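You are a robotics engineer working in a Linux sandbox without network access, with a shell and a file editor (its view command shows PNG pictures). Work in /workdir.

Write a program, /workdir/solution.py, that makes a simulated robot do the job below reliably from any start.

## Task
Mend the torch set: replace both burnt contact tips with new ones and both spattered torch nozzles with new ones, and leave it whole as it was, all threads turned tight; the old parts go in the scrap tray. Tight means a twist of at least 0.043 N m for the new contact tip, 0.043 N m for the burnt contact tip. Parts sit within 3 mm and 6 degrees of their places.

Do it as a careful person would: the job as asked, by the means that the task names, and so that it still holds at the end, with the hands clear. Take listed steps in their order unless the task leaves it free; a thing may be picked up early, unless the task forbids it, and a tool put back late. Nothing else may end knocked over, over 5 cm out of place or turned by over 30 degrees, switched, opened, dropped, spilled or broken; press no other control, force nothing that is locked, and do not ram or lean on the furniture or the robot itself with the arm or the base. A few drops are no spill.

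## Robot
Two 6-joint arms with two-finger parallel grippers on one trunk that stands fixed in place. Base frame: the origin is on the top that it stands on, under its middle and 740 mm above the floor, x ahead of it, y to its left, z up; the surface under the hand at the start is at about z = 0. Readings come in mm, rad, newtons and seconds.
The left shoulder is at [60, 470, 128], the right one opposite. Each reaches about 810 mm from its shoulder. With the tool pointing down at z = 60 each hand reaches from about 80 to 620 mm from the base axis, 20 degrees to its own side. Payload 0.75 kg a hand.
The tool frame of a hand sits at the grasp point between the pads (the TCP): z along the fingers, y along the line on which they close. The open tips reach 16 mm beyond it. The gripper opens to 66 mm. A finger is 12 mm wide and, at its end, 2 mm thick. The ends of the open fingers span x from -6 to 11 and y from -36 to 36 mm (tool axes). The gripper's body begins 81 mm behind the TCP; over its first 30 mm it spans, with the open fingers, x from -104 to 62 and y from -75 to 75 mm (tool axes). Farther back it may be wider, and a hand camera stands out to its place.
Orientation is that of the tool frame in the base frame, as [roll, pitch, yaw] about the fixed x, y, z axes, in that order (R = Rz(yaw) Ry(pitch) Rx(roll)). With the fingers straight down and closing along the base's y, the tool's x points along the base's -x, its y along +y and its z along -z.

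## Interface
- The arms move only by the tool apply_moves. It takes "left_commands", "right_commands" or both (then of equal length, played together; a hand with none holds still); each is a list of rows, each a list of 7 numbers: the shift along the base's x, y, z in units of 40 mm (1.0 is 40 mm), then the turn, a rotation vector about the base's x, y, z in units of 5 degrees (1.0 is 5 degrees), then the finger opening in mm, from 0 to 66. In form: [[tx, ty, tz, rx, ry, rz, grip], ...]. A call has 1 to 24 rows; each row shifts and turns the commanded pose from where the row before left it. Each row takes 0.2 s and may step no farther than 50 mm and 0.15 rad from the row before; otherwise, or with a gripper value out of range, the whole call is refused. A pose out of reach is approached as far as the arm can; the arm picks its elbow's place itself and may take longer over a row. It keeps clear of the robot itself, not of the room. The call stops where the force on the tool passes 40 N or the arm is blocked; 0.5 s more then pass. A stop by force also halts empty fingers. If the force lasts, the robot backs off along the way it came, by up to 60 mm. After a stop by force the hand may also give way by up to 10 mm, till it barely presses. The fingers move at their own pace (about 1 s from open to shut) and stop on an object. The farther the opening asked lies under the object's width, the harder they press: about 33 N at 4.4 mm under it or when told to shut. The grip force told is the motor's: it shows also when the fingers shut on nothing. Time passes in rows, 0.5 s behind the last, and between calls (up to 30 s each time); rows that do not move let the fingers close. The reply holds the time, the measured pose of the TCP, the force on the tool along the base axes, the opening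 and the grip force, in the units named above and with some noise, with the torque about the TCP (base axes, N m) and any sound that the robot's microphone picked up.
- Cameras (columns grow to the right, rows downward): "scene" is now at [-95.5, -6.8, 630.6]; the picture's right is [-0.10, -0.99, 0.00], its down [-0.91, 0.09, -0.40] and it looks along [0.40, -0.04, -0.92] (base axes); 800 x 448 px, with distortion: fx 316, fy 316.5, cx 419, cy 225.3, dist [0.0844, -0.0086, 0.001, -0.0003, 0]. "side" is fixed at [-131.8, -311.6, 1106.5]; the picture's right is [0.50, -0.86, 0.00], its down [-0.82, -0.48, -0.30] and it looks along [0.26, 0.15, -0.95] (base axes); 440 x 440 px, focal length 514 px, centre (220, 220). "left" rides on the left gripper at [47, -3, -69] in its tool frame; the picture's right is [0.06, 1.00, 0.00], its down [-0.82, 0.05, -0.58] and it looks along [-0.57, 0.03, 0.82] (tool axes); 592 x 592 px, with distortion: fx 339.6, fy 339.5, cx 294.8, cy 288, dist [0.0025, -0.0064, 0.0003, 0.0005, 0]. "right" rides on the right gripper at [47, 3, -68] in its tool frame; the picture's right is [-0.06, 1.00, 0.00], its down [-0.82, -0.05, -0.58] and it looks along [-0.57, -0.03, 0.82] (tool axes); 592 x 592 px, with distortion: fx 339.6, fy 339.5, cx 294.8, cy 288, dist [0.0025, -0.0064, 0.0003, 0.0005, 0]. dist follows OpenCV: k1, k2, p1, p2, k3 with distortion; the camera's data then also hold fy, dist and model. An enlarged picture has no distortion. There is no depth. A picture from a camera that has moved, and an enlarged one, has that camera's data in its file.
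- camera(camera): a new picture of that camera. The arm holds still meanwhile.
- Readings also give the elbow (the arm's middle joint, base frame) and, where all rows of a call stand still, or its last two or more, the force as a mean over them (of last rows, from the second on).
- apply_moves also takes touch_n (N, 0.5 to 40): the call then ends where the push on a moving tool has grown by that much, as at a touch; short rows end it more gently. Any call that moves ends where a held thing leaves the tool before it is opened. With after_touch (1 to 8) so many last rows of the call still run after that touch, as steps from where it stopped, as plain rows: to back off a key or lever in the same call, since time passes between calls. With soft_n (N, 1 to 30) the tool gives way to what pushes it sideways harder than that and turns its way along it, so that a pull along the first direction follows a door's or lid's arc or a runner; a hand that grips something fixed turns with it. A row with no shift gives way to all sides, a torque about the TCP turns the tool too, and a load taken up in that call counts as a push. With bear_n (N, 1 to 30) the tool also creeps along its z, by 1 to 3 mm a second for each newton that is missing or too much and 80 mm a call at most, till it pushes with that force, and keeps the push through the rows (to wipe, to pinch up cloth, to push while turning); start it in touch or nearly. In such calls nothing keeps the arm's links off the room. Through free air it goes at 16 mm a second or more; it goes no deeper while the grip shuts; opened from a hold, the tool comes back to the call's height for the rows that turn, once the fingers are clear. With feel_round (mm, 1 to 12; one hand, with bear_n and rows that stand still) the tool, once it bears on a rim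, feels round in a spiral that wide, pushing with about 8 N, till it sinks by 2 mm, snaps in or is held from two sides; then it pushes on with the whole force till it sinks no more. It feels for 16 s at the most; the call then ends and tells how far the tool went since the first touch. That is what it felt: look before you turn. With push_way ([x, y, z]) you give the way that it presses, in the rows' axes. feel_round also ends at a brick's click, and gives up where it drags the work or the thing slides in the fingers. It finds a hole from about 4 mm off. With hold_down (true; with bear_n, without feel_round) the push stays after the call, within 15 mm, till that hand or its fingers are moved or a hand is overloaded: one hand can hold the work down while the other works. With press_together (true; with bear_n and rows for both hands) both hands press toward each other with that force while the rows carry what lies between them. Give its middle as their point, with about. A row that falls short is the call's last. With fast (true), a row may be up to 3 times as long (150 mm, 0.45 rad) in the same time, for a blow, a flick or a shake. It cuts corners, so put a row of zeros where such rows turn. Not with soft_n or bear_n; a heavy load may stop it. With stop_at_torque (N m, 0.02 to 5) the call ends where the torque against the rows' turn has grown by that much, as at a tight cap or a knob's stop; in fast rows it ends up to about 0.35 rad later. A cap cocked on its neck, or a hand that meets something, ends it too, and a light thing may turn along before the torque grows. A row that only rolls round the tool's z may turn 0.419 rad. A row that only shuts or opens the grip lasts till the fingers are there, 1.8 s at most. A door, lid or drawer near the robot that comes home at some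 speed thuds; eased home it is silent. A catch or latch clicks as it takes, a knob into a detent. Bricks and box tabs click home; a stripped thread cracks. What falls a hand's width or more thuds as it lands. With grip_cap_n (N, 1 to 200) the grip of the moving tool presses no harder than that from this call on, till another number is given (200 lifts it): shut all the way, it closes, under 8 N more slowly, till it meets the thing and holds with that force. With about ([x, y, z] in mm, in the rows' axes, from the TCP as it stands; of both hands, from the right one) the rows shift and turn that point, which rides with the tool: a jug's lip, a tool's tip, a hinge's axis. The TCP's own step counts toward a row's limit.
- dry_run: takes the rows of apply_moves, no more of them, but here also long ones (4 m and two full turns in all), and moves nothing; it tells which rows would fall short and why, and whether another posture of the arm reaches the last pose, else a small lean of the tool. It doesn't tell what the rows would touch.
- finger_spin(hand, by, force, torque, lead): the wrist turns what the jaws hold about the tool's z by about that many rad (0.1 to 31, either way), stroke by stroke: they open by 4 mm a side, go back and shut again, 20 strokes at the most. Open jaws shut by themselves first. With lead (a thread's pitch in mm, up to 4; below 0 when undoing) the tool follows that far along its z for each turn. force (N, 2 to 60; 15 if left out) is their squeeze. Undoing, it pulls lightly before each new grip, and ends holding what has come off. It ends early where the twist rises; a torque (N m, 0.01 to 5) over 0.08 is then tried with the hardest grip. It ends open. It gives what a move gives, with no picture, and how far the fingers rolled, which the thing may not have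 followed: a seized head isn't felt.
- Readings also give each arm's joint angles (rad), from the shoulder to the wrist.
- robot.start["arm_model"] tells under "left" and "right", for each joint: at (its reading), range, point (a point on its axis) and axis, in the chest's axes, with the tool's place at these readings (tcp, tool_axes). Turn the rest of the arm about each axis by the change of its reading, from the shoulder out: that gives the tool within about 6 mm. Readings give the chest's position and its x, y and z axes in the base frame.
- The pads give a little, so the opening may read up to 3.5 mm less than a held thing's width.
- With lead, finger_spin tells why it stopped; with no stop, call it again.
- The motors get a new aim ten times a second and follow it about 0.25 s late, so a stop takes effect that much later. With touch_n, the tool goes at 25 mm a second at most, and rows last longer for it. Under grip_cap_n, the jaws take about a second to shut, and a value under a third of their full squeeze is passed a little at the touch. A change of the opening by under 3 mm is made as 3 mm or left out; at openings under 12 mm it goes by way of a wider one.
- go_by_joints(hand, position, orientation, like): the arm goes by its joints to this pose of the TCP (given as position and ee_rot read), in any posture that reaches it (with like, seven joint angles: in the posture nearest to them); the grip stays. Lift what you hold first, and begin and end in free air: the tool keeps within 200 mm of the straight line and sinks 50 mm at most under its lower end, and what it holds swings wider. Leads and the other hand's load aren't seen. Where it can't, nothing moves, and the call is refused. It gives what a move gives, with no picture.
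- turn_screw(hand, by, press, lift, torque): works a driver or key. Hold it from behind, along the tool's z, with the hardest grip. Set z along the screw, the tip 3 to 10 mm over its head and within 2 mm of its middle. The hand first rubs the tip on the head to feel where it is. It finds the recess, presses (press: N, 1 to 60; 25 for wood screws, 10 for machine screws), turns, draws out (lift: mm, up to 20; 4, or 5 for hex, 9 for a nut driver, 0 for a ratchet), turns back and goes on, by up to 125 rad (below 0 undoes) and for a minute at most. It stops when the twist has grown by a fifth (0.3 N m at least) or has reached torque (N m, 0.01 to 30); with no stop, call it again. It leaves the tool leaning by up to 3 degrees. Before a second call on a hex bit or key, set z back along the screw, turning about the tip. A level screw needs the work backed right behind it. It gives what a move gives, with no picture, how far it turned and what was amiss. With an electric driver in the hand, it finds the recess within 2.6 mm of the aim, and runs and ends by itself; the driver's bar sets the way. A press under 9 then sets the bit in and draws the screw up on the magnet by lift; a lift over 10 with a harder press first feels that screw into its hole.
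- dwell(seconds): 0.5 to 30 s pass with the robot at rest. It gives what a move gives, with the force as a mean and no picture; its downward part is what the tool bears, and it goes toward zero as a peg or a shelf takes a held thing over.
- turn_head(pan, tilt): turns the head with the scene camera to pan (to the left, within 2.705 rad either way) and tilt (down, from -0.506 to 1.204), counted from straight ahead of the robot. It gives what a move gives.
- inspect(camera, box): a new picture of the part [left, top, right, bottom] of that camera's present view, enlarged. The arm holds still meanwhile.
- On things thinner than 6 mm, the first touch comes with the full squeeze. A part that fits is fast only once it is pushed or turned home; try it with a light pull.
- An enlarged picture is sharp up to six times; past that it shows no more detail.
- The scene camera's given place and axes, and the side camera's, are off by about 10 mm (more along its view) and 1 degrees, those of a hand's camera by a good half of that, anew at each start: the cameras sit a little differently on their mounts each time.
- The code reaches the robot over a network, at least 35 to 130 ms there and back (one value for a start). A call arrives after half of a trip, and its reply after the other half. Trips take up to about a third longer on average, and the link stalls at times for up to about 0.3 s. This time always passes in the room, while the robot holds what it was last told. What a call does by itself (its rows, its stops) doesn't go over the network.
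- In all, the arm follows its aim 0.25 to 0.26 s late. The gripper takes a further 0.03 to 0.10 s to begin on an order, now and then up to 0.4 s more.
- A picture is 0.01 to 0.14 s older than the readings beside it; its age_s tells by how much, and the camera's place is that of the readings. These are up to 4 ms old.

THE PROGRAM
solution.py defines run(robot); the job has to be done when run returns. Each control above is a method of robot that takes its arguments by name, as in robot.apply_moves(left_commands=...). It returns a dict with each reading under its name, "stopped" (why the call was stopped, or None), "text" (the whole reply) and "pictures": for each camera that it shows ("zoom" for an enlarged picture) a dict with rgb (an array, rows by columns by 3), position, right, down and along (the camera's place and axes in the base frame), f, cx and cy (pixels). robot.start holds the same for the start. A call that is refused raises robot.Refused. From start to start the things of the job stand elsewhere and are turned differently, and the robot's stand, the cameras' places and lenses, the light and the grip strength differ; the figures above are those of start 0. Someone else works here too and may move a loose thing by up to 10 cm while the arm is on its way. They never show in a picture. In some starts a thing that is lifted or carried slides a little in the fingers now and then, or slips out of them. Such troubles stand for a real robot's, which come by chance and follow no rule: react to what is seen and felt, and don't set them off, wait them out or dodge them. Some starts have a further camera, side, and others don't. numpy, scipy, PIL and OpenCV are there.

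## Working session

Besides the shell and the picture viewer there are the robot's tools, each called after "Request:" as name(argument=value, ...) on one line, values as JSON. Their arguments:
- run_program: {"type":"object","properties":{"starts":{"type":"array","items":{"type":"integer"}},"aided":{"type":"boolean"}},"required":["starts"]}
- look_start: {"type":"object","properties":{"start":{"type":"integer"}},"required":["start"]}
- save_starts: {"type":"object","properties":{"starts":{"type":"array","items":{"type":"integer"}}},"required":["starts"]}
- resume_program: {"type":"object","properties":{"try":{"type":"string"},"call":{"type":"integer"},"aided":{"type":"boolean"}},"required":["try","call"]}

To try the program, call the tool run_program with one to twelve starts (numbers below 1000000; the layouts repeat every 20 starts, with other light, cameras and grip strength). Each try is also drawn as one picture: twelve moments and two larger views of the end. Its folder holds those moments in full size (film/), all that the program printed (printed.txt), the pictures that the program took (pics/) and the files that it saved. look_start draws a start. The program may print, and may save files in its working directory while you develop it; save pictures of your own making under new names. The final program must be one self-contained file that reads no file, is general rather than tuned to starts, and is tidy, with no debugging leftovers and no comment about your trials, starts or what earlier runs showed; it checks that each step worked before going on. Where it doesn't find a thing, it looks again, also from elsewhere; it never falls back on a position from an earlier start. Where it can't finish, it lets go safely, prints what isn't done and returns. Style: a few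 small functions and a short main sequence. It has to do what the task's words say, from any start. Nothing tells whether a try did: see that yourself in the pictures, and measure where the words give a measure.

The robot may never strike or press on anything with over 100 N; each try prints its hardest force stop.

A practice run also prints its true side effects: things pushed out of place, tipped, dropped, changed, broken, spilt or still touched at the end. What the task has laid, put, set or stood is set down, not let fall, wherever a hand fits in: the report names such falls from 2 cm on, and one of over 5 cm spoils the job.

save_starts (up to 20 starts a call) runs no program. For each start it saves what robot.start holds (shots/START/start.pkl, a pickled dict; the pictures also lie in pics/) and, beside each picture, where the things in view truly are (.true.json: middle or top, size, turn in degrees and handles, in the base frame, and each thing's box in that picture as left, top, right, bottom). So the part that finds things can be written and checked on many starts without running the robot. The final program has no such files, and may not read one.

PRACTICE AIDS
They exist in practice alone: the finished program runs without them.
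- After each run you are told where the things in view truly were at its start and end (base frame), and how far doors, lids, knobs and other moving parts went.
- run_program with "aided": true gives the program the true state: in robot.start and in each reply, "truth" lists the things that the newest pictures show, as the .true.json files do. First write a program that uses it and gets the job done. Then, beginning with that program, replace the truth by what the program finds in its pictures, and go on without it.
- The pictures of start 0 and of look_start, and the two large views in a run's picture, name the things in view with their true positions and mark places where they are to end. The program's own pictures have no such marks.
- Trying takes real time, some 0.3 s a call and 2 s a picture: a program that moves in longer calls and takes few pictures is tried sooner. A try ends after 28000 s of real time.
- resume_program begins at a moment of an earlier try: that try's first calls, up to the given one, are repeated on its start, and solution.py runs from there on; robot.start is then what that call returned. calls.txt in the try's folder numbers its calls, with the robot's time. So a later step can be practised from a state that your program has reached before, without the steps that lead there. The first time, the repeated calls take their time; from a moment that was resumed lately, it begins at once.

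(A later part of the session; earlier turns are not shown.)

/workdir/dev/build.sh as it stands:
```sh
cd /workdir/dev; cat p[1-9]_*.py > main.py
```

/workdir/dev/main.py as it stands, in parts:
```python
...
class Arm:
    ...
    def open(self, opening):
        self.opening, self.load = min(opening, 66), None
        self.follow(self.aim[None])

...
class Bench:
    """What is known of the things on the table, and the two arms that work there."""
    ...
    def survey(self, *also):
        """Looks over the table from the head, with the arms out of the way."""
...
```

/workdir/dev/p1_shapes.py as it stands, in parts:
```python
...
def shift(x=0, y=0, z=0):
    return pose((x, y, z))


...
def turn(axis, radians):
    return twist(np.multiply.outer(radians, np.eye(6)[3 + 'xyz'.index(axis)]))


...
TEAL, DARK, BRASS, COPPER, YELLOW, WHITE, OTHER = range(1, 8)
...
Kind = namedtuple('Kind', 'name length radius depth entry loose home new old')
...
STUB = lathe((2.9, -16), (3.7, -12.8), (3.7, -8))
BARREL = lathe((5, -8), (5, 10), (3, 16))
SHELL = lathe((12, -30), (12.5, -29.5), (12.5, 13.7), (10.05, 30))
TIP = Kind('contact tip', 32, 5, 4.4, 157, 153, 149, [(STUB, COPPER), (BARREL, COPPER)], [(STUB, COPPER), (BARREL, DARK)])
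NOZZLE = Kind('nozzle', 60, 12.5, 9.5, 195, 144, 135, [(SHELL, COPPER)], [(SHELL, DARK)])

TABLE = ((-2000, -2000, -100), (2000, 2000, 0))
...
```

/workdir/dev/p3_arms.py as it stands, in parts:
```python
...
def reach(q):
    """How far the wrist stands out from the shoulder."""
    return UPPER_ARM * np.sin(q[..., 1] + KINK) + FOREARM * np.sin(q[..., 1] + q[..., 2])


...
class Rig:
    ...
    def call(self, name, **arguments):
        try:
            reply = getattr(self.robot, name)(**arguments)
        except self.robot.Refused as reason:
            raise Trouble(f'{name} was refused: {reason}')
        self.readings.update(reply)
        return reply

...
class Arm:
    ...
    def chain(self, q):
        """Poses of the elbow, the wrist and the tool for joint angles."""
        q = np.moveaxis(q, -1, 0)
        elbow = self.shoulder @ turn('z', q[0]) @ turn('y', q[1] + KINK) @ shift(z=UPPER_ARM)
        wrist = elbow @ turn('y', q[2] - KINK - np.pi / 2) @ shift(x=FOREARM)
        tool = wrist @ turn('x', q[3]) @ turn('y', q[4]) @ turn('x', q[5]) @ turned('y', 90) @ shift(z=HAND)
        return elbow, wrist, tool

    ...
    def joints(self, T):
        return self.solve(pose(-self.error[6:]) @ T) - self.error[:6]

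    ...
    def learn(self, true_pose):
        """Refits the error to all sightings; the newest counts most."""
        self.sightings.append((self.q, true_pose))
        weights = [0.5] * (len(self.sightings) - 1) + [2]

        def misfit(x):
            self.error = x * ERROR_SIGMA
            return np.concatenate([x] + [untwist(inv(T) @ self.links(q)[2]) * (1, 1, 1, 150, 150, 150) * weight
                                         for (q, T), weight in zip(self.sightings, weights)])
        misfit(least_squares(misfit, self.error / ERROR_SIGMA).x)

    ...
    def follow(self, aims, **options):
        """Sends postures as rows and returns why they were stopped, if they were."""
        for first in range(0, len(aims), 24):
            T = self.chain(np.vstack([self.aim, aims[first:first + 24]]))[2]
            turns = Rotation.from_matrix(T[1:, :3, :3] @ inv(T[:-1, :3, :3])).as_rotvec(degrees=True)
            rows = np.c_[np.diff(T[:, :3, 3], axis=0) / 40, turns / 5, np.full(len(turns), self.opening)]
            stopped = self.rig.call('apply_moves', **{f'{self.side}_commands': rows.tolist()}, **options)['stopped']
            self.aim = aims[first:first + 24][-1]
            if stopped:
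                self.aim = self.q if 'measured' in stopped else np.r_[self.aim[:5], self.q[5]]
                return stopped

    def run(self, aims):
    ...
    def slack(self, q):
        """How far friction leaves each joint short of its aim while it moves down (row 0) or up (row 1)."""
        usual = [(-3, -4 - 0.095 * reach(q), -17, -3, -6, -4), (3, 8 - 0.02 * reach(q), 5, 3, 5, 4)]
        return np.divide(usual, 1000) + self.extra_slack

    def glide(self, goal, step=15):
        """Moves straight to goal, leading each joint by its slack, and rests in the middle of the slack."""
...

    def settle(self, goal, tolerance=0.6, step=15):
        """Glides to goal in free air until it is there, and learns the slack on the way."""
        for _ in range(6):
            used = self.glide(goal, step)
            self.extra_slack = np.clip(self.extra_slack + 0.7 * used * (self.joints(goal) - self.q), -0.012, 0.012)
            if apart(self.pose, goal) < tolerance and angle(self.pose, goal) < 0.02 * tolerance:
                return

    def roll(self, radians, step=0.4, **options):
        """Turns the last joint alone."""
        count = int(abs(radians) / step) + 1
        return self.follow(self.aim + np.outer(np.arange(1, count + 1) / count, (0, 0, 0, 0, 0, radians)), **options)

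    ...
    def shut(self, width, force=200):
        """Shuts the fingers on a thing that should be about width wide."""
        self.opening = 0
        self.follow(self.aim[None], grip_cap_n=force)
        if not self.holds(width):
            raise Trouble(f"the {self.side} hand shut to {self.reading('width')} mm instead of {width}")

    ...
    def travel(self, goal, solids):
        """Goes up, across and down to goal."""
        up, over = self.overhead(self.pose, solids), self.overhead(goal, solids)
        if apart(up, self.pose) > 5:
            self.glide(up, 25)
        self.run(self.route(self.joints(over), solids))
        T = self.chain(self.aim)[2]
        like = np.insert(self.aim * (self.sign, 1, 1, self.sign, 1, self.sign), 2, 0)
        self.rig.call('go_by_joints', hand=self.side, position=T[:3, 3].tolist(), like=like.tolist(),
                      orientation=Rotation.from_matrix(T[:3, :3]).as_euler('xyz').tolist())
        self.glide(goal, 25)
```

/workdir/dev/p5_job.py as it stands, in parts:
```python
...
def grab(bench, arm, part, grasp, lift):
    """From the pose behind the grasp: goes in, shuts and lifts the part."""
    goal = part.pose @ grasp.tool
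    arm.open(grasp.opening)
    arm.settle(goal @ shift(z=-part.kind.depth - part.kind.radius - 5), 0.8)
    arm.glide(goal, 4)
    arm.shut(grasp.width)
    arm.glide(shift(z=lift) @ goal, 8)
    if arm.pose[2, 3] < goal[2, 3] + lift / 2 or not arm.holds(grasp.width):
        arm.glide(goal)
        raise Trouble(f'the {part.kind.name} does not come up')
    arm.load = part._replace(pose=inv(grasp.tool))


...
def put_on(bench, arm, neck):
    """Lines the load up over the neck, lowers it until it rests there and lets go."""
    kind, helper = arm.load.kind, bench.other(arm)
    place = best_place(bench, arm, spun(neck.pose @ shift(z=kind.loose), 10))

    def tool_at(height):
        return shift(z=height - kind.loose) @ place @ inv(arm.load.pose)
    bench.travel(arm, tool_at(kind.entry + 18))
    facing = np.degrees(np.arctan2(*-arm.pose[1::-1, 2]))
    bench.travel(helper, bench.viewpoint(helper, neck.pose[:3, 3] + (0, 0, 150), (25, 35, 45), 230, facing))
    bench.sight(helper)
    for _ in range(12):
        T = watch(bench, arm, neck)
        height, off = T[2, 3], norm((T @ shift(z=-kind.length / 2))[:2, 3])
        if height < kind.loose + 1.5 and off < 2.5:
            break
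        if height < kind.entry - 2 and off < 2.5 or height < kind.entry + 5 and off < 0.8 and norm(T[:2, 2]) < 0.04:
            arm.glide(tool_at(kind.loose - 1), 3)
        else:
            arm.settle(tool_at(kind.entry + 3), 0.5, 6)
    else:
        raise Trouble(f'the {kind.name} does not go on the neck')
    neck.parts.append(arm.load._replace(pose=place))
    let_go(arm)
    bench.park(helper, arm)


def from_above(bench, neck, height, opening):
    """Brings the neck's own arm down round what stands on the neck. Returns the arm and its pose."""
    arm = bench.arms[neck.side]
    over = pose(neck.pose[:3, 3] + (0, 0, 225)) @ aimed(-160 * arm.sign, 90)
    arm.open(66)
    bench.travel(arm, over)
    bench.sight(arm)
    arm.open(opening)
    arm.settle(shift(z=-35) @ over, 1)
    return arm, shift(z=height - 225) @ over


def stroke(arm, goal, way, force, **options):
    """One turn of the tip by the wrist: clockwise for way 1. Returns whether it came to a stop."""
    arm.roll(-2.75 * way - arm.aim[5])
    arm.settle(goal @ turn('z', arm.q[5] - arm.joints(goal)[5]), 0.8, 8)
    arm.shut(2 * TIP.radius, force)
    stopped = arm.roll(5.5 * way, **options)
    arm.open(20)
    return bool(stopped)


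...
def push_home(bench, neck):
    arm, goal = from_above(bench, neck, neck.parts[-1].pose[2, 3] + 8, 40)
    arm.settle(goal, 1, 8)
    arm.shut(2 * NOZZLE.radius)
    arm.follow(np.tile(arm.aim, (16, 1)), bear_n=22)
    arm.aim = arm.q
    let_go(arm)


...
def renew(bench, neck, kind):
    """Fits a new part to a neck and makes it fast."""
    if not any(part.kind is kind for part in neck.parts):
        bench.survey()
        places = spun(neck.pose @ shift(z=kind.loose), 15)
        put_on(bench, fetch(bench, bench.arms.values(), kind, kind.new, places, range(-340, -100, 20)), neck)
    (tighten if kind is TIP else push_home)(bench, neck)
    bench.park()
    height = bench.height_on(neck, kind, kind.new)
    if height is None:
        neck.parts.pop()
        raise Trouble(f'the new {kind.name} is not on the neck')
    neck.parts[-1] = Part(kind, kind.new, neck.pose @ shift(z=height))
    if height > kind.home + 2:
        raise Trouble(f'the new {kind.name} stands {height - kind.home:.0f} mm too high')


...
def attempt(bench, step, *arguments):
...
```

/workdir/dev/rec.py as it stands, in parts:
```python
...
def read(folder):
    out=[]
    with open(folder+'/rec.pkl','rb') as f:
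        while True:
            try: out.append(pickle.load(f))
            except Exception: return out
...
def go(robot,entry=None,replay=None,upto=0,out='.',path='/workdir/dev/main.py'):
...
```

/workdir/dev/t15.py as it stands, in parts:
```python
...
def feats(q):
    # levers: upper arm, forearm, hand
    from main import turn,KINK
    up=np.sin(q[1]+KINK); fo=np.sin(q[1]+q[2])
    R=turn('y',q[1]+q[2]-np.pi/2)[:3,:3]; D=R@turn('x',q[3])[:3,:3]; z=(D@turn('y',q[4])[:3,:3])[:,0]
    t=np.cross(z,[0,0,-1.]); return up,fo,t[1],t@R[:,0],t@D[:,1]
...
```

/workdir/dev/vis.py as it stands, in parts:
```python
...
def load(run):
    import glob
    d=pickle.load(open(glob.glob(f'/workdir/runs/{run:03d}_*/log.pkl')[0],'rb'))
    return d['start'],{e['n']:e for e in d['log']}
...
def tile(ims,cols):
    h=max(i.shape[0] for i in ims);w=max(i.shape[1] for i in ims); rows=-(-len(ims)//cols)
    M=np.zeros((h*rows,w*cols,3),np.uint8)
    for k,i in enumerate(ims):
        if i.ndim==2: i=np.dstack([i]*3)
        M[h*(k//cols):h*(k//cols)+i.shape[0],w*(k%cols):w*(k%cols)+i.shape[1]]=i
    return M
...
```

```bash
cd /workdir/dev; cat > t17.py <<'E'
import pickle,numpy as np,rec
from t15 import feats
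np.set_printoptions(precision=1,suppress=True,linewidth=200)
D=pickle.load(open('tmp/glides.pkl','rb'))
calls=[(c[0],c[1],c[2].get('stopped')) for c in rec.read('/workdir/runs/014_start0')]; bad=True; flags=[]
for nm,k,st in calls:
    if nm=='go_by_joints': bad=False
    if st or 'bear_n' in k: bad=True
    flags.append(bad)
def nominal(q,r,v):
    up,fo,h,h4,h5=feats(q)
    if v==0: return np.array([(-3, -4 - 0.095 * r, -17, -3, -6, -4), (3, 8 - 0.02 * r, 5, 3, 5, 4)])
    if v==1: return np.array([(-3.5, -4 - 0.095 * r, -14, -3.8, -3.3, -3.6), (3.5, 8 - 0.02 * r, 1, 3.8, 3.3, 3.6)])
    return np.array([(-3.5, -4 - 0.095 * r, -14, -3.8-7*h4, -3.3-4*h5, -3.6), (3.5, 8 - 0.02 * r, 1, 3.8-7*h4, 3.3-4*h5, 3.6)])
for v in(1,2):
  for sig,eps,lam,minmove in((0.3,0,1e9,2),(0.3,0,1,2),(0.3,.05,1,2),(0.3,.05,.5,2),(0.15,.05,.5,2),(0.6,.05,.5,2),(1,.0,.5,2),(1e3,0,1,2)):
    err=[[] for _ in range(6)]
    for side in('left','right'):
        mem=[]
        for n,s,q,way,sl,mv,F,r,z in D:
            if s!=side or flags[n] or np.linalg.norm(F)>5: continue
            nom=nominal(q,r,v); res=sl*1e3-np.where(way>0,nom[1],nom[0]); ok=way*mv*1e3>minmove
            pred=np.zeros(6)
            if mem:
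                Q=np.array([m[0] for m in mem]); W=np.array([m[1] for m in mem]); Rr=np.array([m[2] for m in mem])
                w=(np.exp(-.5*((Q-q)[:,:5]**2).sum(1)/sig**2)+eps)[:,None]*(W*way>0)
                pred=(w*Rr).sum(0)/(w.sum(0)+lam)
            for j in range(6):
                if ok[j]: err[j].append(res[j]-pred[j])
            mem.append((q,way*ok,np.clip(res,-15,15)))
    print(v,sig,eps,lam,np.array([np.sqrt(np.mean(np.square(e))) for e in err]),np.array([1.48*np.median(np.abs(e)) for e in err]))
E
OMP_NUM_THREADS=1 python t17.py
```

```text
1 0.3 0 1000000000.0 [2.7 5.1 3.5 5.1 3.5 4.5] [2.2 5.5 3.1 4.9 3.3 4.4]
1 0.3 0 1 [2.7 3.9 3.4 4.1 3.2 4.2] [1.8 3.5 3.2 3.4 3.  4.1]
1 0.3 0.05 1 [2.7 3.6 3.4 4.2 3.2 4.1] [1.9 3.1 3.1 3.5 3.  4. ]
1 0.3 0.05 0.5 [2.7 3.5 3.4 4.2 3.3 4.1] [2.  3.  3.2 3.7 2.9 3.9]
1 0.15 0.05 0.5 [2.7 3.6 3.4 4.2 3.3 4.1] [2.  3.1 3.1 3.5 2.8 4. ]
1 0.6 0.05 0.5 [2.8 3.5 3.4 4.1 3.3 4.1] [2.  3.1 3.1 3.6 3.  4.1]
1 1 0.0 0.5 [2.8 3.4 3.4 4.2 3.3 4.2] [2.  3.2 3.1 3.4 3.1 4.3]
1 1000.0 0 1 [2.8 3.4 3.4 4.9 3.5 4.2] [2.4 3.2 3.1 4.8 3.1 4.3]
2 0.3 0 1000000000.0 [2.7 5.1 3.5 3.8 3.  4.5] [2.2 5.5 3.1 3.3 2.5 4.4]
2 0.3 0 1 [2.7 3.9 3.4 3.7 3.1 4.2] [1.8 3.5 3.2 2.7 2.7 4.1]
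2 0.3 0.05 1 [2.7 3.6 3.4 3.7 3.1 4.1] [1.9 3.1 3.1 2.8 2.6 4. ]
2 0.3 0.05 0.5 [2.7 3.5 3.4 3.8 3.1 4.1] [2.  3.  3.2 2.9 2.8 3.9]
2 0.15 0.05 0.5 [2.7 3.6 3.4 3.8 3.1 4.1] [2.  3.1 3.1 2.9 2.5 4. ]
2 0.6 0.05 0.5 [2.8 3.5 3.4 3.8 3.1 4.1] [2.  3.1 3.1 3.  2.6 4.1]
2 1 0.0 0.5 [2.8 3.4 3.4 3.8 3.1 4.2] [2.  3.2 3.1 3.  2.7 4.3]
2 1000.0 0 1 [2.8 3.4 3.4 3.9 3.1 4.2] [2.4 3.2 3.1 3.3 2.6 4.3]
```

```bash
cd /workdir/dev; cp -r . /tmp/dev_backup_014 2>/dev/null; python - <<'E'
import re
def sub(f,a,b):
    s=open(f).read(); assert s.count(a)==1,(f,a,s.count(a)); open(f,'w').write(s.replace(a,b))
sub('p1_shapes.py',"""TIP = Kind('contact tip', 32, 5, 4.4, 157, 153, 149, [(STUB, COPPER), (BARREL, COPPER)], [(STUB, COPPER), (BARREL, DARK)])
NOZZLE = Kind('nozzle', 60, 12.5, 9.5, 195, 144, 135, [(SHELL, COPPER)], [(SHELL, DARK)])""",
"""TIP = Kind('contact tip', 32, 5, 4.4, 157, 153, 149,
           [(STUB, COPPER), (BARREL, COPPER)], [(STUB, COPPER), (BARREL, DARK)])
NOZZLE = Kind('nozzle', 60, 12.5, 9.5, 195, 147, 135, [(SHELL, COPPER)], [(SHELL, DARK)])""")
f='p3_arms.py'
sub(f,"weights = [0.5] * (len(self.sightings) - 1) + [2]","weights = [0.8] * (len(self.sightings) - 1) + [3]")
sub(f,"""            if stopped:
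                self.aim = self.q if 'measured' in stopped else np.r_[self.aim[:5], self.q[5]]
                return stopped
""","""            if stopped or 'bear_n' in options:
                self.command(self.q + self.slack(self.q).mean(0))
                return stopped

    def command(self, aim):
        \"\"\"Sets the commanded posture outright. Rows are relative, and a stop leaves their origin unknown.\"\"\"
        self.aim, T = aim, self.chain(aim)[2]
        like = np.insert(aim * (self.sign, 1, 1, self.sign, 1, self.sign), 2, 0)
        self.rig.call('go_by_joints', hand=self.side, position=T[:3, 3].tolist(), like=like.tolist(),
                      orientation=Rotation.from_matrix(T[:3, :3]).as_euler('xyz').tolist())
""")
sub(f,"""        T = self.chain(self.aim)[2]
        like = np.insert(self.aim * (self.sign, 1, 1, self.sign, 1, self.sign), 2, 0)
        self.rig.call('go_by_joints', hand=self.side, position=T[:3, 3].tolist(), like=like.tolist(),
                      orientation=Rotation.from_matrix(T[:3, :3]).as_euler('xyz').tolist())
        self.glide(goal, 25)""","""        self.command(self.aim)
        self.glide(goal, 25)""")
sub(f,"""        \"\"\"How far friction leaves each joint short of its aim while it moves down (row 0) or up (row 1).\"\"\"
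        usual = [(-3, -4 - 0.095 * reach(q), -17, -3, -6, -4), (3, 8 - 0.02 * reach(q), 5, 3, 5, 4)]
        return np.divide(usual, 1000) + self.extra_slack
""","""        \"\"\"How far friction and weight leave each joint off its aim while it moves down (row 0) or up (row 1).\"\"\"
        _, wrist, tool = self.chain(q)
        sag = np.cross(tool[:3, 2], (0, 0, 1)) @ (wrist @ turn('x', q[3]))[:3, :2] * (7, 4)
        middle = np.r_[0, 2 - 0.0575 * reach(q), -6.5, sag, 0]
        friction = np.r_[3.5, 6 + 0.0375 * reach(q), 7.5, 3.8, 3.3, 3.6]
        return (middle + np.outer((-1, 1), friction)) / 1000 + self.extra_slack
""")
sub(f,"""    def settle(self, goal, tolerance=0.6, step=15):
        \"\"\"Glides to goal in free air until it is there, and learns the slack on the way.\"\"\"
        for _ in range(6):
            used = self.glide(goal, step)
            self.extra_slack = np.clip(self.extra_slack + 0.7 * used * (self.joints(goal) - self.q), -0.012, 0.012)
""","""    def settle(self, goal, tolerance, step=15):
        \"\"\"Glides to goal in free air until it is there, and learns the slack on the way.\"\"\"
        for _ in range(6):
            used = self.glide(goal, step)
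            miss = np.clip(self.joints(goal) - self.q, -0.012, 0.012)
            self.extra_slack = np.clip(self.extra_slack + 0.35 * used * miss, -0.018, 0.018)
""")
f='p5_job.py'
sub(f,"""        if height < kind.loose + 1.5 and off < 2.5:
            break
        if height < kind.entry - 2 and off < 2.5 or height < kind.entry + 5 and off < 0.8 and norm(T[:2, 2]) < 0.04:
            arm.glide(tool_at(kind.loose - 1), 3)
        else:
            arm.settle(tool_at(kind.entry + 3), 0.5, 6)
""","""        inside = height < kind.entry - 1.5 and norm(T[:2, 3]) < 3
        if inside and height < kind.loose + 6:
            break
        if inside or height < kind.entry + 6 and off < 0.9 and norm(T[:2, 2]) < 0.04:
            arm.glide(tool_at(kind.loose - 2.5), 3)
        else:
            arm.settle(tool_at(kind.entry + 3), 0.6, 6)
""")
sub(f,"""    arm.settle(goal @ turn('z', arm.q[5] - arm.joints(goal)[5]), 0.8, 8)
    arm.shut(2 * TIP.radius, force)
    stopped = arm.roll(5.5 * way, **options)
    arm.open(20)
""","""    arm.settle(goal @ turn('z', arm.q[5] - arm.joints(goal)[5]), 1, 8)
    arm.shut(2 * TIP.radius, force)
    stopped = arm.roll(5.3 * way, **options)
    if stopped:
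        arm.roll(0.2 * way, 0.05)
    arm.open(20)
""")
sub(f,"""    arm.follow(np.tile(arm.aim, (16, 1)), bear_n=22)
    arm.aim = arm.q
""","""    arm.follow(np.tile(arm.aim, (16, 1)), bear_n=22)
""")
sub(f,"    arm.settle(goal @ shift(z=-part.kind.depth - part.kind.radius - 5), 0.8)","    arm.settle(goal @ shift(z=-part.kind.depth - part.kind.radius - 5), 1.1)")
sub(f,"    arm.settle(shift(z=-35) @ over, 1)","    arm.settle(shift(z=-35) @ over, 2)")
sub(f,"    arm.settle(goal, 1, 8)\n","    arm.settle(goal, 1.5, 8)\n")
sub(f,"    if height > kind.home + 2:","    if height > kind.home + 3.5:")
E
sh build.sh; cat > /workdir/solution.py <<'E'
import sys, pickle; sys.path.insert(0,'/workdir/dev')
import rec
def entry(m,R):
    b=m.Bench(R); m.attempt(b,m.prepare)
    for kind in (m.NOZZLE,m.TIP): pass
    b.survey()
    st=dict(fixture=b.fixture,tray=b.tray,holder=b.holder,leaflet=b.leaflet,eye=b.eye,loose=[(p.kind.name,p.pose) for p in b.loose],arms={s:(a.error,a.mount) for s,a in b.arms.items()},readings={k:v for k,v in b.rig.readings.items() if k!='pictures'})
    pickle.dump(st,open('state.pkl','wb')); print(len(b.loose))
def run(robot): rec.go(robot,entry)
E
```

```text
(no output)
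```

Request:
run_program(starts=[3,4,8,9,10,14,15,16,17,18,19,5], aided=true)

```text
start 3: the program ran to its end; ended at 59 s after 57 calls; force stops 0; side effects: none; picture: runs/015_start3/film.png
truly, at the start (base frame, mm): new contact tip middle [293.0, -127.0, 5.0], turned 169.0 degrees; new torch nozzle middle [83.0, 12.0, 13.0], turned -6.0 degrees; new contact tip middle [94.0, -122.0, 5.0], turned 21.0 degrees; new torch nozzle middle [237.0, -277.0, 13.0], turned 10.0 degrees; burnt contact tip middle [197.0, 65.0, 149.0], turned -90.0 degrees; burnt contact tip middle [197.0, -85.0, 149.0], turned -90.0 degrees; spattered torch nozzle middle [197.0, 65.0, 135.0], turned -90.0 degrees; spattered torch nozzle middle [197.0, -85.0, 135.0], turned -90.0 degrees; scrap tray top [116.0, 259.0, 4.0], turned -79.0 degrees; torch neck leaflet middle [438.0, 83.0, 133.0], turned -90.0 degrees; scrap tray middle [116.0, 259.0, 15.0], turned -79.0 degrees
truly, at the end (base frame, mm): new contact tip middle [293.0, -127.0, 5.0], turned 169.0 degrees; new torch nozzle middle [83.0, 12.0, 13.0], turned -6.0 degrees; new contact tip middle [94.0, -122.0, 5.0], turned 21.0 degrees; new torch nozzle middle [237.0, -277.0, 13.0], turned 10.0 degrees; burnt contact tip middle [197.0, 65.0, 149.0], turned -90.0 degrees; burnt contact tip middle [197.0, -85.0, 149.0], turned -90.0 degrees; spattered torch nozzle middle [197.0, 65.0, 135.0], turned -90.0 degrees; spattered torch nozzle middle [197.0, -85.0, 135.0], turned -90.0 degrees; scrap tray top [116.0, 259.0, 4.0], turned -79.0 degrees; scrap tray middle [116.0, 259.0, 15.0], turned -79.0 degrees; tripod work light middle [149.0, 906.0, -40.0], turned 90.0 degrees
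4

start 4: the program ran to its end; ended at 57 s after 52 calls; force stops 0; side effects: none; picture: runs/015_start4/film.png
truly, at the start (base frame, mm): new contact tip middle [231.0, -53.0, 5.0], turned 154.0 degrees; new torch nozzle middle [150.0, -246.0, 12.0], turned -85.0 degrees; new contact tip middle [35.0, -163.0, 5.0], turned 57.0 degrees; new torch nozzle middle [126.0, -220.0, 12.0], turned -57.0 degrees; burnt contact tip middle [147.0, 15.0, 149.0], turned -90.0 degrees; burnt contact tip middle [147.0, -135.0, 149.0], turned -90.0 degrees; spattered torch nozzle middle [147.0, 15.0, 135.0], turned -90.0 degrees; spattered torch nozzle middle [147.0, -135.0, 135.0], turned -90.0 degrees; scrap tray top [100.0, 203.0, 4.0], turned -63.0 degrees; torch neck leaflet middle [378.0, -167.0, 133.0], turned -95.0 degrees; tripod work light middle [99.0, 856.0, -40.0], turned 90.0 degrees
truly, at the end (base frame, mm): new contact tip middle [231.0, -53.0, 5.0], turned 154.0 degrees; new torch nozzle middle [150.0, -246.0, 12.0], turned -85.0 degrees; new contact tip middle [35.0, -163.0, 5.0], turned 57.0 degrees; new torch nozzle middle [126.0, -220.0, 12.0], turned -57.0 degrees; burnt contact tip middle [147.0, 15.0, 149.0], turned -90.0 degrees; burnt contact tip middle [147.0, -135.0, 149.0], turned -90.0 degrees; spattered torch nozzle middle [147.0, 15.0, 135.0], turned -90.0 degrees; spattered torch nozzle middle [147.0, -135.0, 135.0], turned -90.0 degrees; scrap tray top [100.0, 203.0, 4.0], turned -63.0 degrees; torch neck leaflet middle [378.0, -167.0, 133.0], turned -95.0 degrees; tripod work light middle [99.0, 856.0, -40.0], turned 90.0 degrees
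4

start 8: the program ran to its end; ended at 59 s after 52 calls; force stops 0; side effects: none; picture: runs/015_start8/film.png
truly, at the start (base frame, mm): new contact tip middle [259.0, -353.0, 5.0], turned 22.0 degrees; new torch nozzle middle [75.0, -234.0, 13.0], turned 89.0 degrees; new contact tip middle [98.0, -179.0, 5.0], turned -86.0 degrees; new torch nozzle middle [253.0, -392.0, 13.0], turned 164.0 degrees; burnt contact tip middle [197.0, 15.0, 149.0], turned -90.0 degrees; burnt contact tip middle [197.0, -135.0, 149.0], turned -90.0 degrees; spattered torch nozzle middle [197.0, 15.0, 135.0], turned -90.0 degrees; spattered torch nozzle middle [197.0, -135.0, 135.0], turned -90.0 degrees; scrap tray top [176.0, 237.0, 4.0], turned -60.0 degrees; tripod work light middle [149.0, 856.0, -40.0], turned 90.0 degrees; scrap tray middle [176.0, 237.0, 15.0], turned -60.0 degrees; torch neck leaflet middle [469.0, -80.0, 133.0], turned -81.0 degrees
truly, at the end (base frame, mm): new contact tip middle [259.0, -353.0, 5.0], turned 22.0 degrees; new torch nozzle middle [75.0, -234.0, 13.0], turned 89.0 degrees; new contact tip middle [98.0, -179.0, 5.0], turned -86.0 degrees; new torch nozzle middle [253.0, -392.0, 13.0], turned 164.0 degrees; burnt contact tip middle [197.0, 15.0, 149.0], turned -90.0 degrees; burnt contact tip middle [197.0, -135.0, 149.0], turned -90.0 degrees; spattered torch nozzle middle [197.0, 15.0, 135.0], turned -90.0 degrees; spattered torch nozzle middle [197.0, -135.0, 135.0], turned -90.0 degrees; scrap tray top [176.0, 237.0, 4.0], turned -60.0 degrees; tripod work light middle [149.0, 856.0, -40.0], turned 90.0 degrees; scrap tray middle [176.0, 237.0, 15.0], turned -60.0 degrees
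4

start 9: the program ran to its end; ended at 55 s after 52 calls; force stops 0; side effects: none; picture: runs/015_start9/film.png
truly, at the start (base frame, mm): new contact tip middle [252.0, -215.0, 5.0], turned 119.0 degrees; new torch nozzle middle [93.0, -136.0, 13.0], turned -180.0 degrees; new contact tip middle [117.0, -78.0, 5.0], turned -180.0 degrees; new torch nozzle middle [52.0, -255.0, 13.0], turned -124.0 degrees; burnt contact tip middle [197.0, 65.0, 149.0], turned -90.0 degrees; burnt contact tip middle [197.0, -85.0, 149.0], turned -90.0 degrees; spattered torch nozzle middle [197.0, 65.0, 135.0], turned -90.0 degrees; spattered torch nozzle middle [197.0, -85.0, 135.0], turned -90.0 degrees; scrap tray top [162.0, 258.0, 4.0], turned -81.0 degrees; torch neck leaflet middle [441.0, -105.0, 133.0], turned -103.0 degrees; scrap tray middle [162.0, 258.0, 15.0], turned -81.0 degrees
truly, at the end (base frame, mm): new contact tip middle [252.0, -215.0, 5.0], turned 119.0 degrees; new torch nozzle middle [93.0, -136.0, 13.0], turned -180.0 degrees; new contact tip middle [117.0, -78.0, 5.0], turned -180.0 degrees; new torch nozzle middle [52.0, -255.0, 13.0], turned -124.0 degrees; burnt contact tip middle [197.0, 65.0, 149.0], turned -90.0 degrees; burnt contact tip middle [197.0, -85.0, 149.0], turned -90.0 degrees; spattered torch nozzle middle [197.0, 65.0, 135.0], turned -90.0 degrees; spattered torch nozzle middle [197.0, -85.0, 135.0], turned -90.0 degrees; scrap tray top [162.0, 258.0, 4.0], turned -81.0 degrees; scrap tray middle [162.0, 258.0, 15.0], turned -81.0 degrees; tripod work light middle [149.0, 906.0, -40.0], turned 90.0 degrees
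4

start 10: the program ran to its end; ended at 56 s after 52 calls; force stops 0; side effects: none; picture: runs/015_start10/film.png
truly, at the start (base frame, mm): new contact tip middle [277.0, -208.0, 5.0], turned 136.0 degrees; new torch nozzle middle [48.0, -102.0, 13.0], turned 86.0 degrees; new contact tip middle [315.0, -75.0, 5.0], turned -60.0 degrees; new torch nozzle middle [211.0, 26.0, 23.0], turned 88.0 degrees; burnt contact tip middle [197.0, 115.0, 149.0], turned -90.0 degrees; burnt contact tip middle [197.0, -35.0, 149.0], turned -90.0 degrees; spattered torch nozzle middle [197.0, 115.0, 135.0], turned -90.0 degrees; spattered torch nozzle middle [197.0, -35.0, 135.0], turned -90.0 degrees; scrap tray top [118.0, 263.0, 4.0], turned -61.0 degrees; torch neck leaflet middle [442.0, -22.0, 133.0], turned -90.0 degrees; scrap tray middle [118.0, 263.0, 15.0], turned -61.0 degrees
truly, at the end (base frame, mm): new contact tip middle [277.0, -208.0, 5.0], turned 136.0 degrees; new torch nozzle middle [48.0, -102.0, 13.0], turned 86.0 degrees; new contact tip middle [315.0, -75.0, 5.0], turned -60.0 degrees; new torch nozzle middle [211.0, 26.0, 23.0], turned 88.0 degrees; burnt contact tip middle [197.0, 115.0, 149.0], turned -90.0 degrees; burnt contact tip middle [197.0, -35.0, 149.0], turned -90.0 degrees; spattered torch nozzle middle [197.0, 115.0, 135.0], turned -90.0 degrees; spattered torch nozzle middle [197.0, -35.0, 135.0], turned -90.0 degrees; scrap tray top [118.0, 263.0, 4.0], turned -61.0 degrees; scrap tray middle [118.0, 263.0, 15.0], turned -61.0 degrees
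4

start 14: the program ran to its end; ended at 56 s after 52 calls; force stops 0; side effects: none; picture: runs/015_start14/film.png
truly, at the start (base frame, mm): new contact tip middle [79.0, 23.0, 5.0], turned -30.0 degrees; new torch nozzle middle [183.0, -78.0, 23.0], turned -31.0 degrees; new contact tip middle [18.0, -235.0, 5.0], turned -176.0 degrees; new torch nozzle middle [83.0, -317.0, 27.0], turned 129.0 degrees; burnt contact tip middle [147.0, 15.0, 149.0], turned -90.0 degrees; burnt contact tip middle [147.0, -135.0, 149.0], turned -90.0 degrees; spattered torch nozzle middle [147.0, 15.0, 135.0], turned -90.0 degrees; spattered torch nozzle middle [147.0, -135.0, 135.0], turned -90.0 degrees; scrap tray top [144.0, 269.0, 4.0], turned -70.0 degrees; scrap tray middle [144.0, 269.0, 15.0], turned -70.0 degrees; tripod work light middle [99.0, 856.0, -40.0], turned 90.0 degrees
truly, at the end (base frame, mm): new contact tip middle [79.0, 23.0, 5.0], turned -30.0 degrees; new torch nozzle middle [183.0, -78.0, 23.0], turned -31.0 degrees; new contact tip middle [18.0, -235.0, 5.0], turned -176.0 degrees; new torch nozzle middle [83.0, -317.0, 27.0], turned 129.0 degrees; burnt contact tip middle [147.0, 15.0, 149.0], turned -90.0 degrees; burnt contact tip middle [147.0, -135.0, 149.0], turned -90.0 degrees; spattered torch nozzle middle [147.0, 15.0, 135.0], turned -90.0 degrees; spattered torch nozzle middle [147.0, -135.0, 135.0], turned -90.0 degrees; scrap tray top [144.0, 269.0, 4.0], turned -70.0 degrees; scrap tray middle [144.0, 269.0, 15.0], turned -70.0 degrees; tripod work light middle [99.0, 856.0, -40.0], turned 90.0 degrees
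4

start 15: the program ran to its end; ended at 58 s after 52 calls; force stops 0; side effects: none; picture: runs/015_start15/film.png
truly, at the start (base frame, mm): new contact tip middle [142.0, 44.0, 5.0], turned 131.0 degrees; new torch nozzle middle [225.0, -194.0, 13.0], turned 62.0 degrees; new contact tip middle [57.0, -305.0, 5.0], turned -167.0 degrees; new torch nozzle middle [248.0, -372.0, 13.0], turned -46.0 degrees; burnt contact tip middle [197.0, 65.0, 149.0], turned -90.0 degrees; burnt contact tip middle [197.0, -85.0, 149.0], turned -90.0 degrees; spattered torch nozzle middle [197.0, 65.0, 135.0], turned -90.0 degrees; spattered torch nozzle middle [197.0, -85.0, 135.0], turned -90.0 degrees; scrap tray top [109.0, 251.0, 4.0], turned -97.0 degrees; torch neck leaflet middle [374.0, -10.0, 133.0], turned -85.0 degrees; scrap tray middle [109.0, 251.0, 15.0], turned -97.0 degrees
truly, at the end (base frame, mm): new contact tip middle [142.0, 44.0, 5.0], turned 131.0 degrees; new torch nozzle middle [225.0, -194.0, 13.0], turned 62.0 degrees; new contact tip middle [57.0, -305.0, 5.0], turned -167.0 degrees; new torch nozzle middle [248.0, -372.0, 13.0], turned -46.0 degrees; burnt contact tip middle [197.0, 65.0, 149.0], turned -90.0 degrees; burnt contact tip middle [197.0, -85.0, 149.0], turned -90.0 degrees; spattered torch nozzle middle [197.0, 65.0, 135.0], turned -90.0 degrees; spattered torch nozzle middle [197.0, -85.0, 135.0], turned -90.0 degrees; scrap tray top [109.0, 251.0, 4.0], turned -97.0 degrees; scrap tray middle [109.0, 251.0, 15.0], turned -97.0 degrees; tripod work light middle [149.0, 906.0, -40.0], turned 90.0 degrees
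4

start 16: the program ran to its end; ended at 59 s after 52 calls; force stops 0; side effects: none; picture: runs/015_start16/film.png
truly, at the start (base frame, mm): new contact tip middle [216.0, -358.0, 5.0], turned -51.0 degrees; new torch nozzle middle [9.0, -96.0, 13.0], turned 101.0 degrees; new contact tip middle [48.0, -82.0, 5.0], turned 136.0 degrees; new torch nozzle middle [115.0, -136.0, 22.0], turned 114.0 degrees; burnt contact tip middle [147.0, 15.0, 149.0], turned -90.0 degrees; burnt contact tip middle [147.0, -135.0, 149.0], turned -90.0 degrees; spattered torch nozzle middle [147.0, 15.0, 135.0], turned -90.0 degrees; spattered torch nozzle middle [147.0, -135.0, 135.0], turned -90.0 degrees; scrap tray top [25.0, 247.0, 4.0], turned -85.0 degrees; torch neck leaflet middle [394.0, -161.0, 133.0], turned -75.0 degrees; tripod work light middle [99.0, 856.0, -40.0], turned 90.0 degrees
truly, at the end (base frame, mm): new contact tip middle [216.0, -358.0, 5.0], turned -51.0 degrees; new torch nozzle middle [9.0, -96.0, 13.0], turned 101.0 degrees; new contact tip middle [48.0, -82.0, 5.0], turned 136.0 degrees; new torch nozzle middle [115.0, -136.0, 22.0], turned 114.0 degrees; burnt contact tip middle [147.0, 15.0, 149.0], turned -90.0 degrees; burnt contact tip middle [147.0, -135.0, 149.0], turned -90.0 degrees; spattered torch nozzle middle [147.0, 15.0, 135.0], turned -90.0 degrees; spattered torch nozzle middle [147.0, -135.0, 135.0], turned -90.0 degrees; scrap tray top [25.0, 247.0, 4.0], turned -85.0 degrees; tripod work light middle [99.0, 856.0, -40.0], turned 90.0 degrees; torch neck leaflet middle [394.0, -161.0, 133.0], turned -75.0 degrees
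4

start 17: the program ran to its end; ended at 57 s after 52 calls; force stops 0; side effects: none; picture: runs/015_start17/film.png
truly, at the start (base frame, mm): new contact tip middle [66.0, -136.0, 5.0], turned 166.0 degrees; new torch nozzle middle [161.0, -86.0, 23.0], turned -73.0 degrees; new contact tip middle [36.0, -212.0, 5.0], turned 82.0 degrees; new torch nozzle middle [87.0, -70.0, 17.0], turned -123.0 degrees; burnt contact tip middle [147.0, 15.0, 149.0], turned -90.0 degrees; burnt contact tip middle [147.0, -135.0, 149.0], turned -90.0 degrees; spattered torch nozzle middle [147.0, 15.0, 135.0], turned -90.0 degrees; spattered torch nozzle middle [147.0, -135.0, 135.0], turned -90.0 degrees; scrap tray top [139.0, 227.0, 4.0], turned -128.0 degrees; tripod work light middle [99.0, 856.0, -40.0], turned 90.0 degrees; scrap tray middle [139.0, 227.0, 15.0], turned -128.0 degrees; torch neck leaflet middle [418.0, 37.0, 133.0], turned -99.0 degrees
truly, at the end (base frame, mm): new contact tip middle [66.0, -136.0, 5.0], turned 166.0 degrees; new torch nozzle middle [161.0, -86.0, 23.0], turned -73.0 degrees; new contact tip middle [36.0, -212.0, 5.0], turned 82.0 degrees; new torch nozzle middle [87.0, -70.0, 17.0], turned -123.0 degrees; burnt contact tip middle [147.0, 15.0, 149.0], turned -90.0 degrees; burnt contact tip middle [147.0, -135.0, 149.0], turned -90.0 degrees; spattered torch nozzle middle [147.0, 15.0, 135.0], turned -90.0 degrees; spattered torch nozzle middle [147.0, -135.0, 135.0], turned -90.0 degrees; scrap tray top [139.0, 227.0, 4.0], turned -128.0 degrees; tripod work light middle [99.0, 856.0, -40.0], turned 90.0 degrees; scrap tray middle [139.0, 227.0, 15.0], turned -128.0 degrees
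4

start 18: the program ran to its end; ended at 57 s after 52 calls; force stops 0; side effects: none; picture: runs/015_start18/film.png
truly, at the start (base frame, mm): new contact tip middle [58.0, -144.0, 5.0], turned -147.0 degrees; new torch nozzle middle [219.0, -172.0, 12.0], turned -154.0 degrees; new contact tip middle [244.0, -226.0, 5.0], turned 163.0 degrees; new torch nozzle middle [178.0, -9.0, 23.0], turned 179.0 degrees; burnt contact tip middle [197.0, 65.0, 149.0], turned -90.0 degrees; burnt contact tip middle [197.0, -85.0, 149.0], turned -90.0 degrees; spattered torch nozzle middle [197.0, 65.0, 135.0], turned -90.0 degrees; spattered torch nozzle middle [197.0, -85.0, 135.0], turned -90.0 degrees; scrap tray top [118.0, 243.0, 4.0], turned -59.0 degrees; torch neck leaflet middle [448.0, -78.0, 133.0], turned -101.0 degrees; scrap tray middle [118.0, 243.0, 15.0], turned -59.0 degrees
truly, at the end (base frame, mm): new contact tip middle [58.0, -144.0, 5.0], turned -147.0 degrees; new torch nozzle middle [219.0, -172.0, 12.0], turned -154.0 degrees; new contact tip middle [244.0, -226.0, 5.0], turned 163.0 degrees; new torch nozzle middle [178.0, -9.0, 23.0], turned 179.0 degrees; burnt contact tip middle [197.0, 65.0, 149.0], turned -90.0 degrees; burnt contact tip middle [197.0, -85.0, 149.0], turned -90.0 degrees; spattered torch nozzle middle [197.0, 65.0, 135.0], turned -90.0 degrees; spattered torch nozzle middle [197.0, -85.0, 135.0], turned -90.0 degrees; scrap tray top [118.0, 243.0, 4.0], turned -59.0 degrees; scrap tray middle [118.0, 243.0, 15.0], turned -59.0 degrees; tripod work light middle [149.0, 906.0, -40.0], turned 90.0 degrees
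4

start 19: the program ran to its end; ended at 59 s after 52 calls; force stops 0; side effects: none; picture: runs/015_start19/film.png
truly, at the start (base frame, mm): new contact tip middle [206.0, -350.0, 5.0], turned 17.0 degrees; new torch nozzle middle [142.0, -58.0, 23.0], turned -50.0 degrees; new contact tip middle [165.0, -197.0, 5.0], turned -91.0 degrees; new torch nozzle middle [122.0, -170.0, 23.0], turned -2.0 degrees; burnt contact tip middle [147.0, 15.0, 149.0], turned -90.0 degrees; burnt contact tip middle [147.0, -135.0, 149.0], turned -90.0 degrees; spattered torch nozzle middle [147.0, 15.0, 135.0], turned -90.0 degrees; spattered torch nozzle middle [147.0, -135.0, 135.0], turned -90.0 degrees; scrap tray top [106.0, 256.0, 4.0], turned -79.0 degrees; scrap tray middle [106.0, 256.0, 15.0], turned -79.0 degrees; tripod work light middle [99.0, 856.0, -40.0], turned 90.0 degrees
truly, at the end (base frame, mm): new contact tip middle [206.0, -350.0, 5.0], turned 17.0 degrees; new torch nozzle middle [142.0, -58.0, 23.0], turned -50.0 degrees; new contact tip middle [165.0, -197.0, 5.0], turned -91.0 degrees; new torch nozzle middle [122.0, -170.0, 23.0], turned -2.0 degrees; burnt contact tip middle [147.0, 15.0, 149.0], turned -90.0 degrees; burnt contact tip middle [147.0, -135.0, 149.0], turned -90.0 degrees; spattered torch nozzle middle [147.0, 15.0, 135.0], turned -90.0 degrees; spattered torch nozzle middle [147.0, -135.0, 135.0], turned -90.0 degrees; scrap tray top [106.0, 256.0, 4.0], turned -79.0 degrees; scrap tray middle [106.0, 256.0, 15.0], turned -79.0 degrees; tripod work light middle [99.0, 856.0, -40.0], turned 90.0 degrees
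4

start 5: the program ran to its end; ended at 59 s after 52 calls; force stops 0; side effects: none; picture: runs/015_start5/film.png
truly, at the start (base frame, mm): new contact tip middle [21.0, -193.0, 5.0], turned 165.0 degrees; new torch nozzle middle [188.0, -84.0, 22.0], turned -75.0 degrees; new contact tip middle [257.0, -277.0, 5.0], turned 17.0 degrees; new torch nozzle middle [59.0, -113.0, 13.0], turned 109.0 degrees; burnt contact tip middle [147.0, 15.0, 149.0], turned -90.0 degrees; burnt contact tip middle [147.0, -135.0, 149.0], turned -90.0 degrees; spattered torch nozzle middle [147.0, 15.0, 135.0], turned -90.0 degrees; spattered torch nozzle middle [147.0, -135.0, 135.0], turned -90.0 degrees; scrap tray top [146.0, 272.0, 4.0], turned -72.0 degrees; scrap tray middle [146.0, 272.0, 15.0], turned -72.0 degrees; tripod work light middle [99.0, 856.0, -40.0], turned 90.0 degrees
truly, at the end (base frame, mm): new contact tip middle [21.0, -193.0, 5.0], turned 165.0 degrees; new torch nozzle middle [188.0, -84.0, 22.0], turned -75.0 degrees; new contact tip middle [257.0, -277.0, 5.0], turned 17.0 degrees; new torch nozzle middle [59.0, -113.0, 13.0], turned 109.0 degrees; burnt contact tip middle [147.0, 15.0, 149.0], turned -90.0 degrees; burnt contact tip middle [147.0, -135.0, 149.0], turned -90.0 degrees; spattered torch nozzle middle [147.0, 15.0, 135.0], turned -90.0 degrees; spattered torch nozzle middle [147.0, -135.0, 135.0], turned -90.0 degrees; scrap tray top [146.0, 272.0, 4.0], turned -72.0 degrees; scrap tray middle [146.0, 272.0, 15.0], turned -72.0 degrees; tripod work light middle [99.0, 856.0, -40.0], turned 90.0 degrees
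4
```

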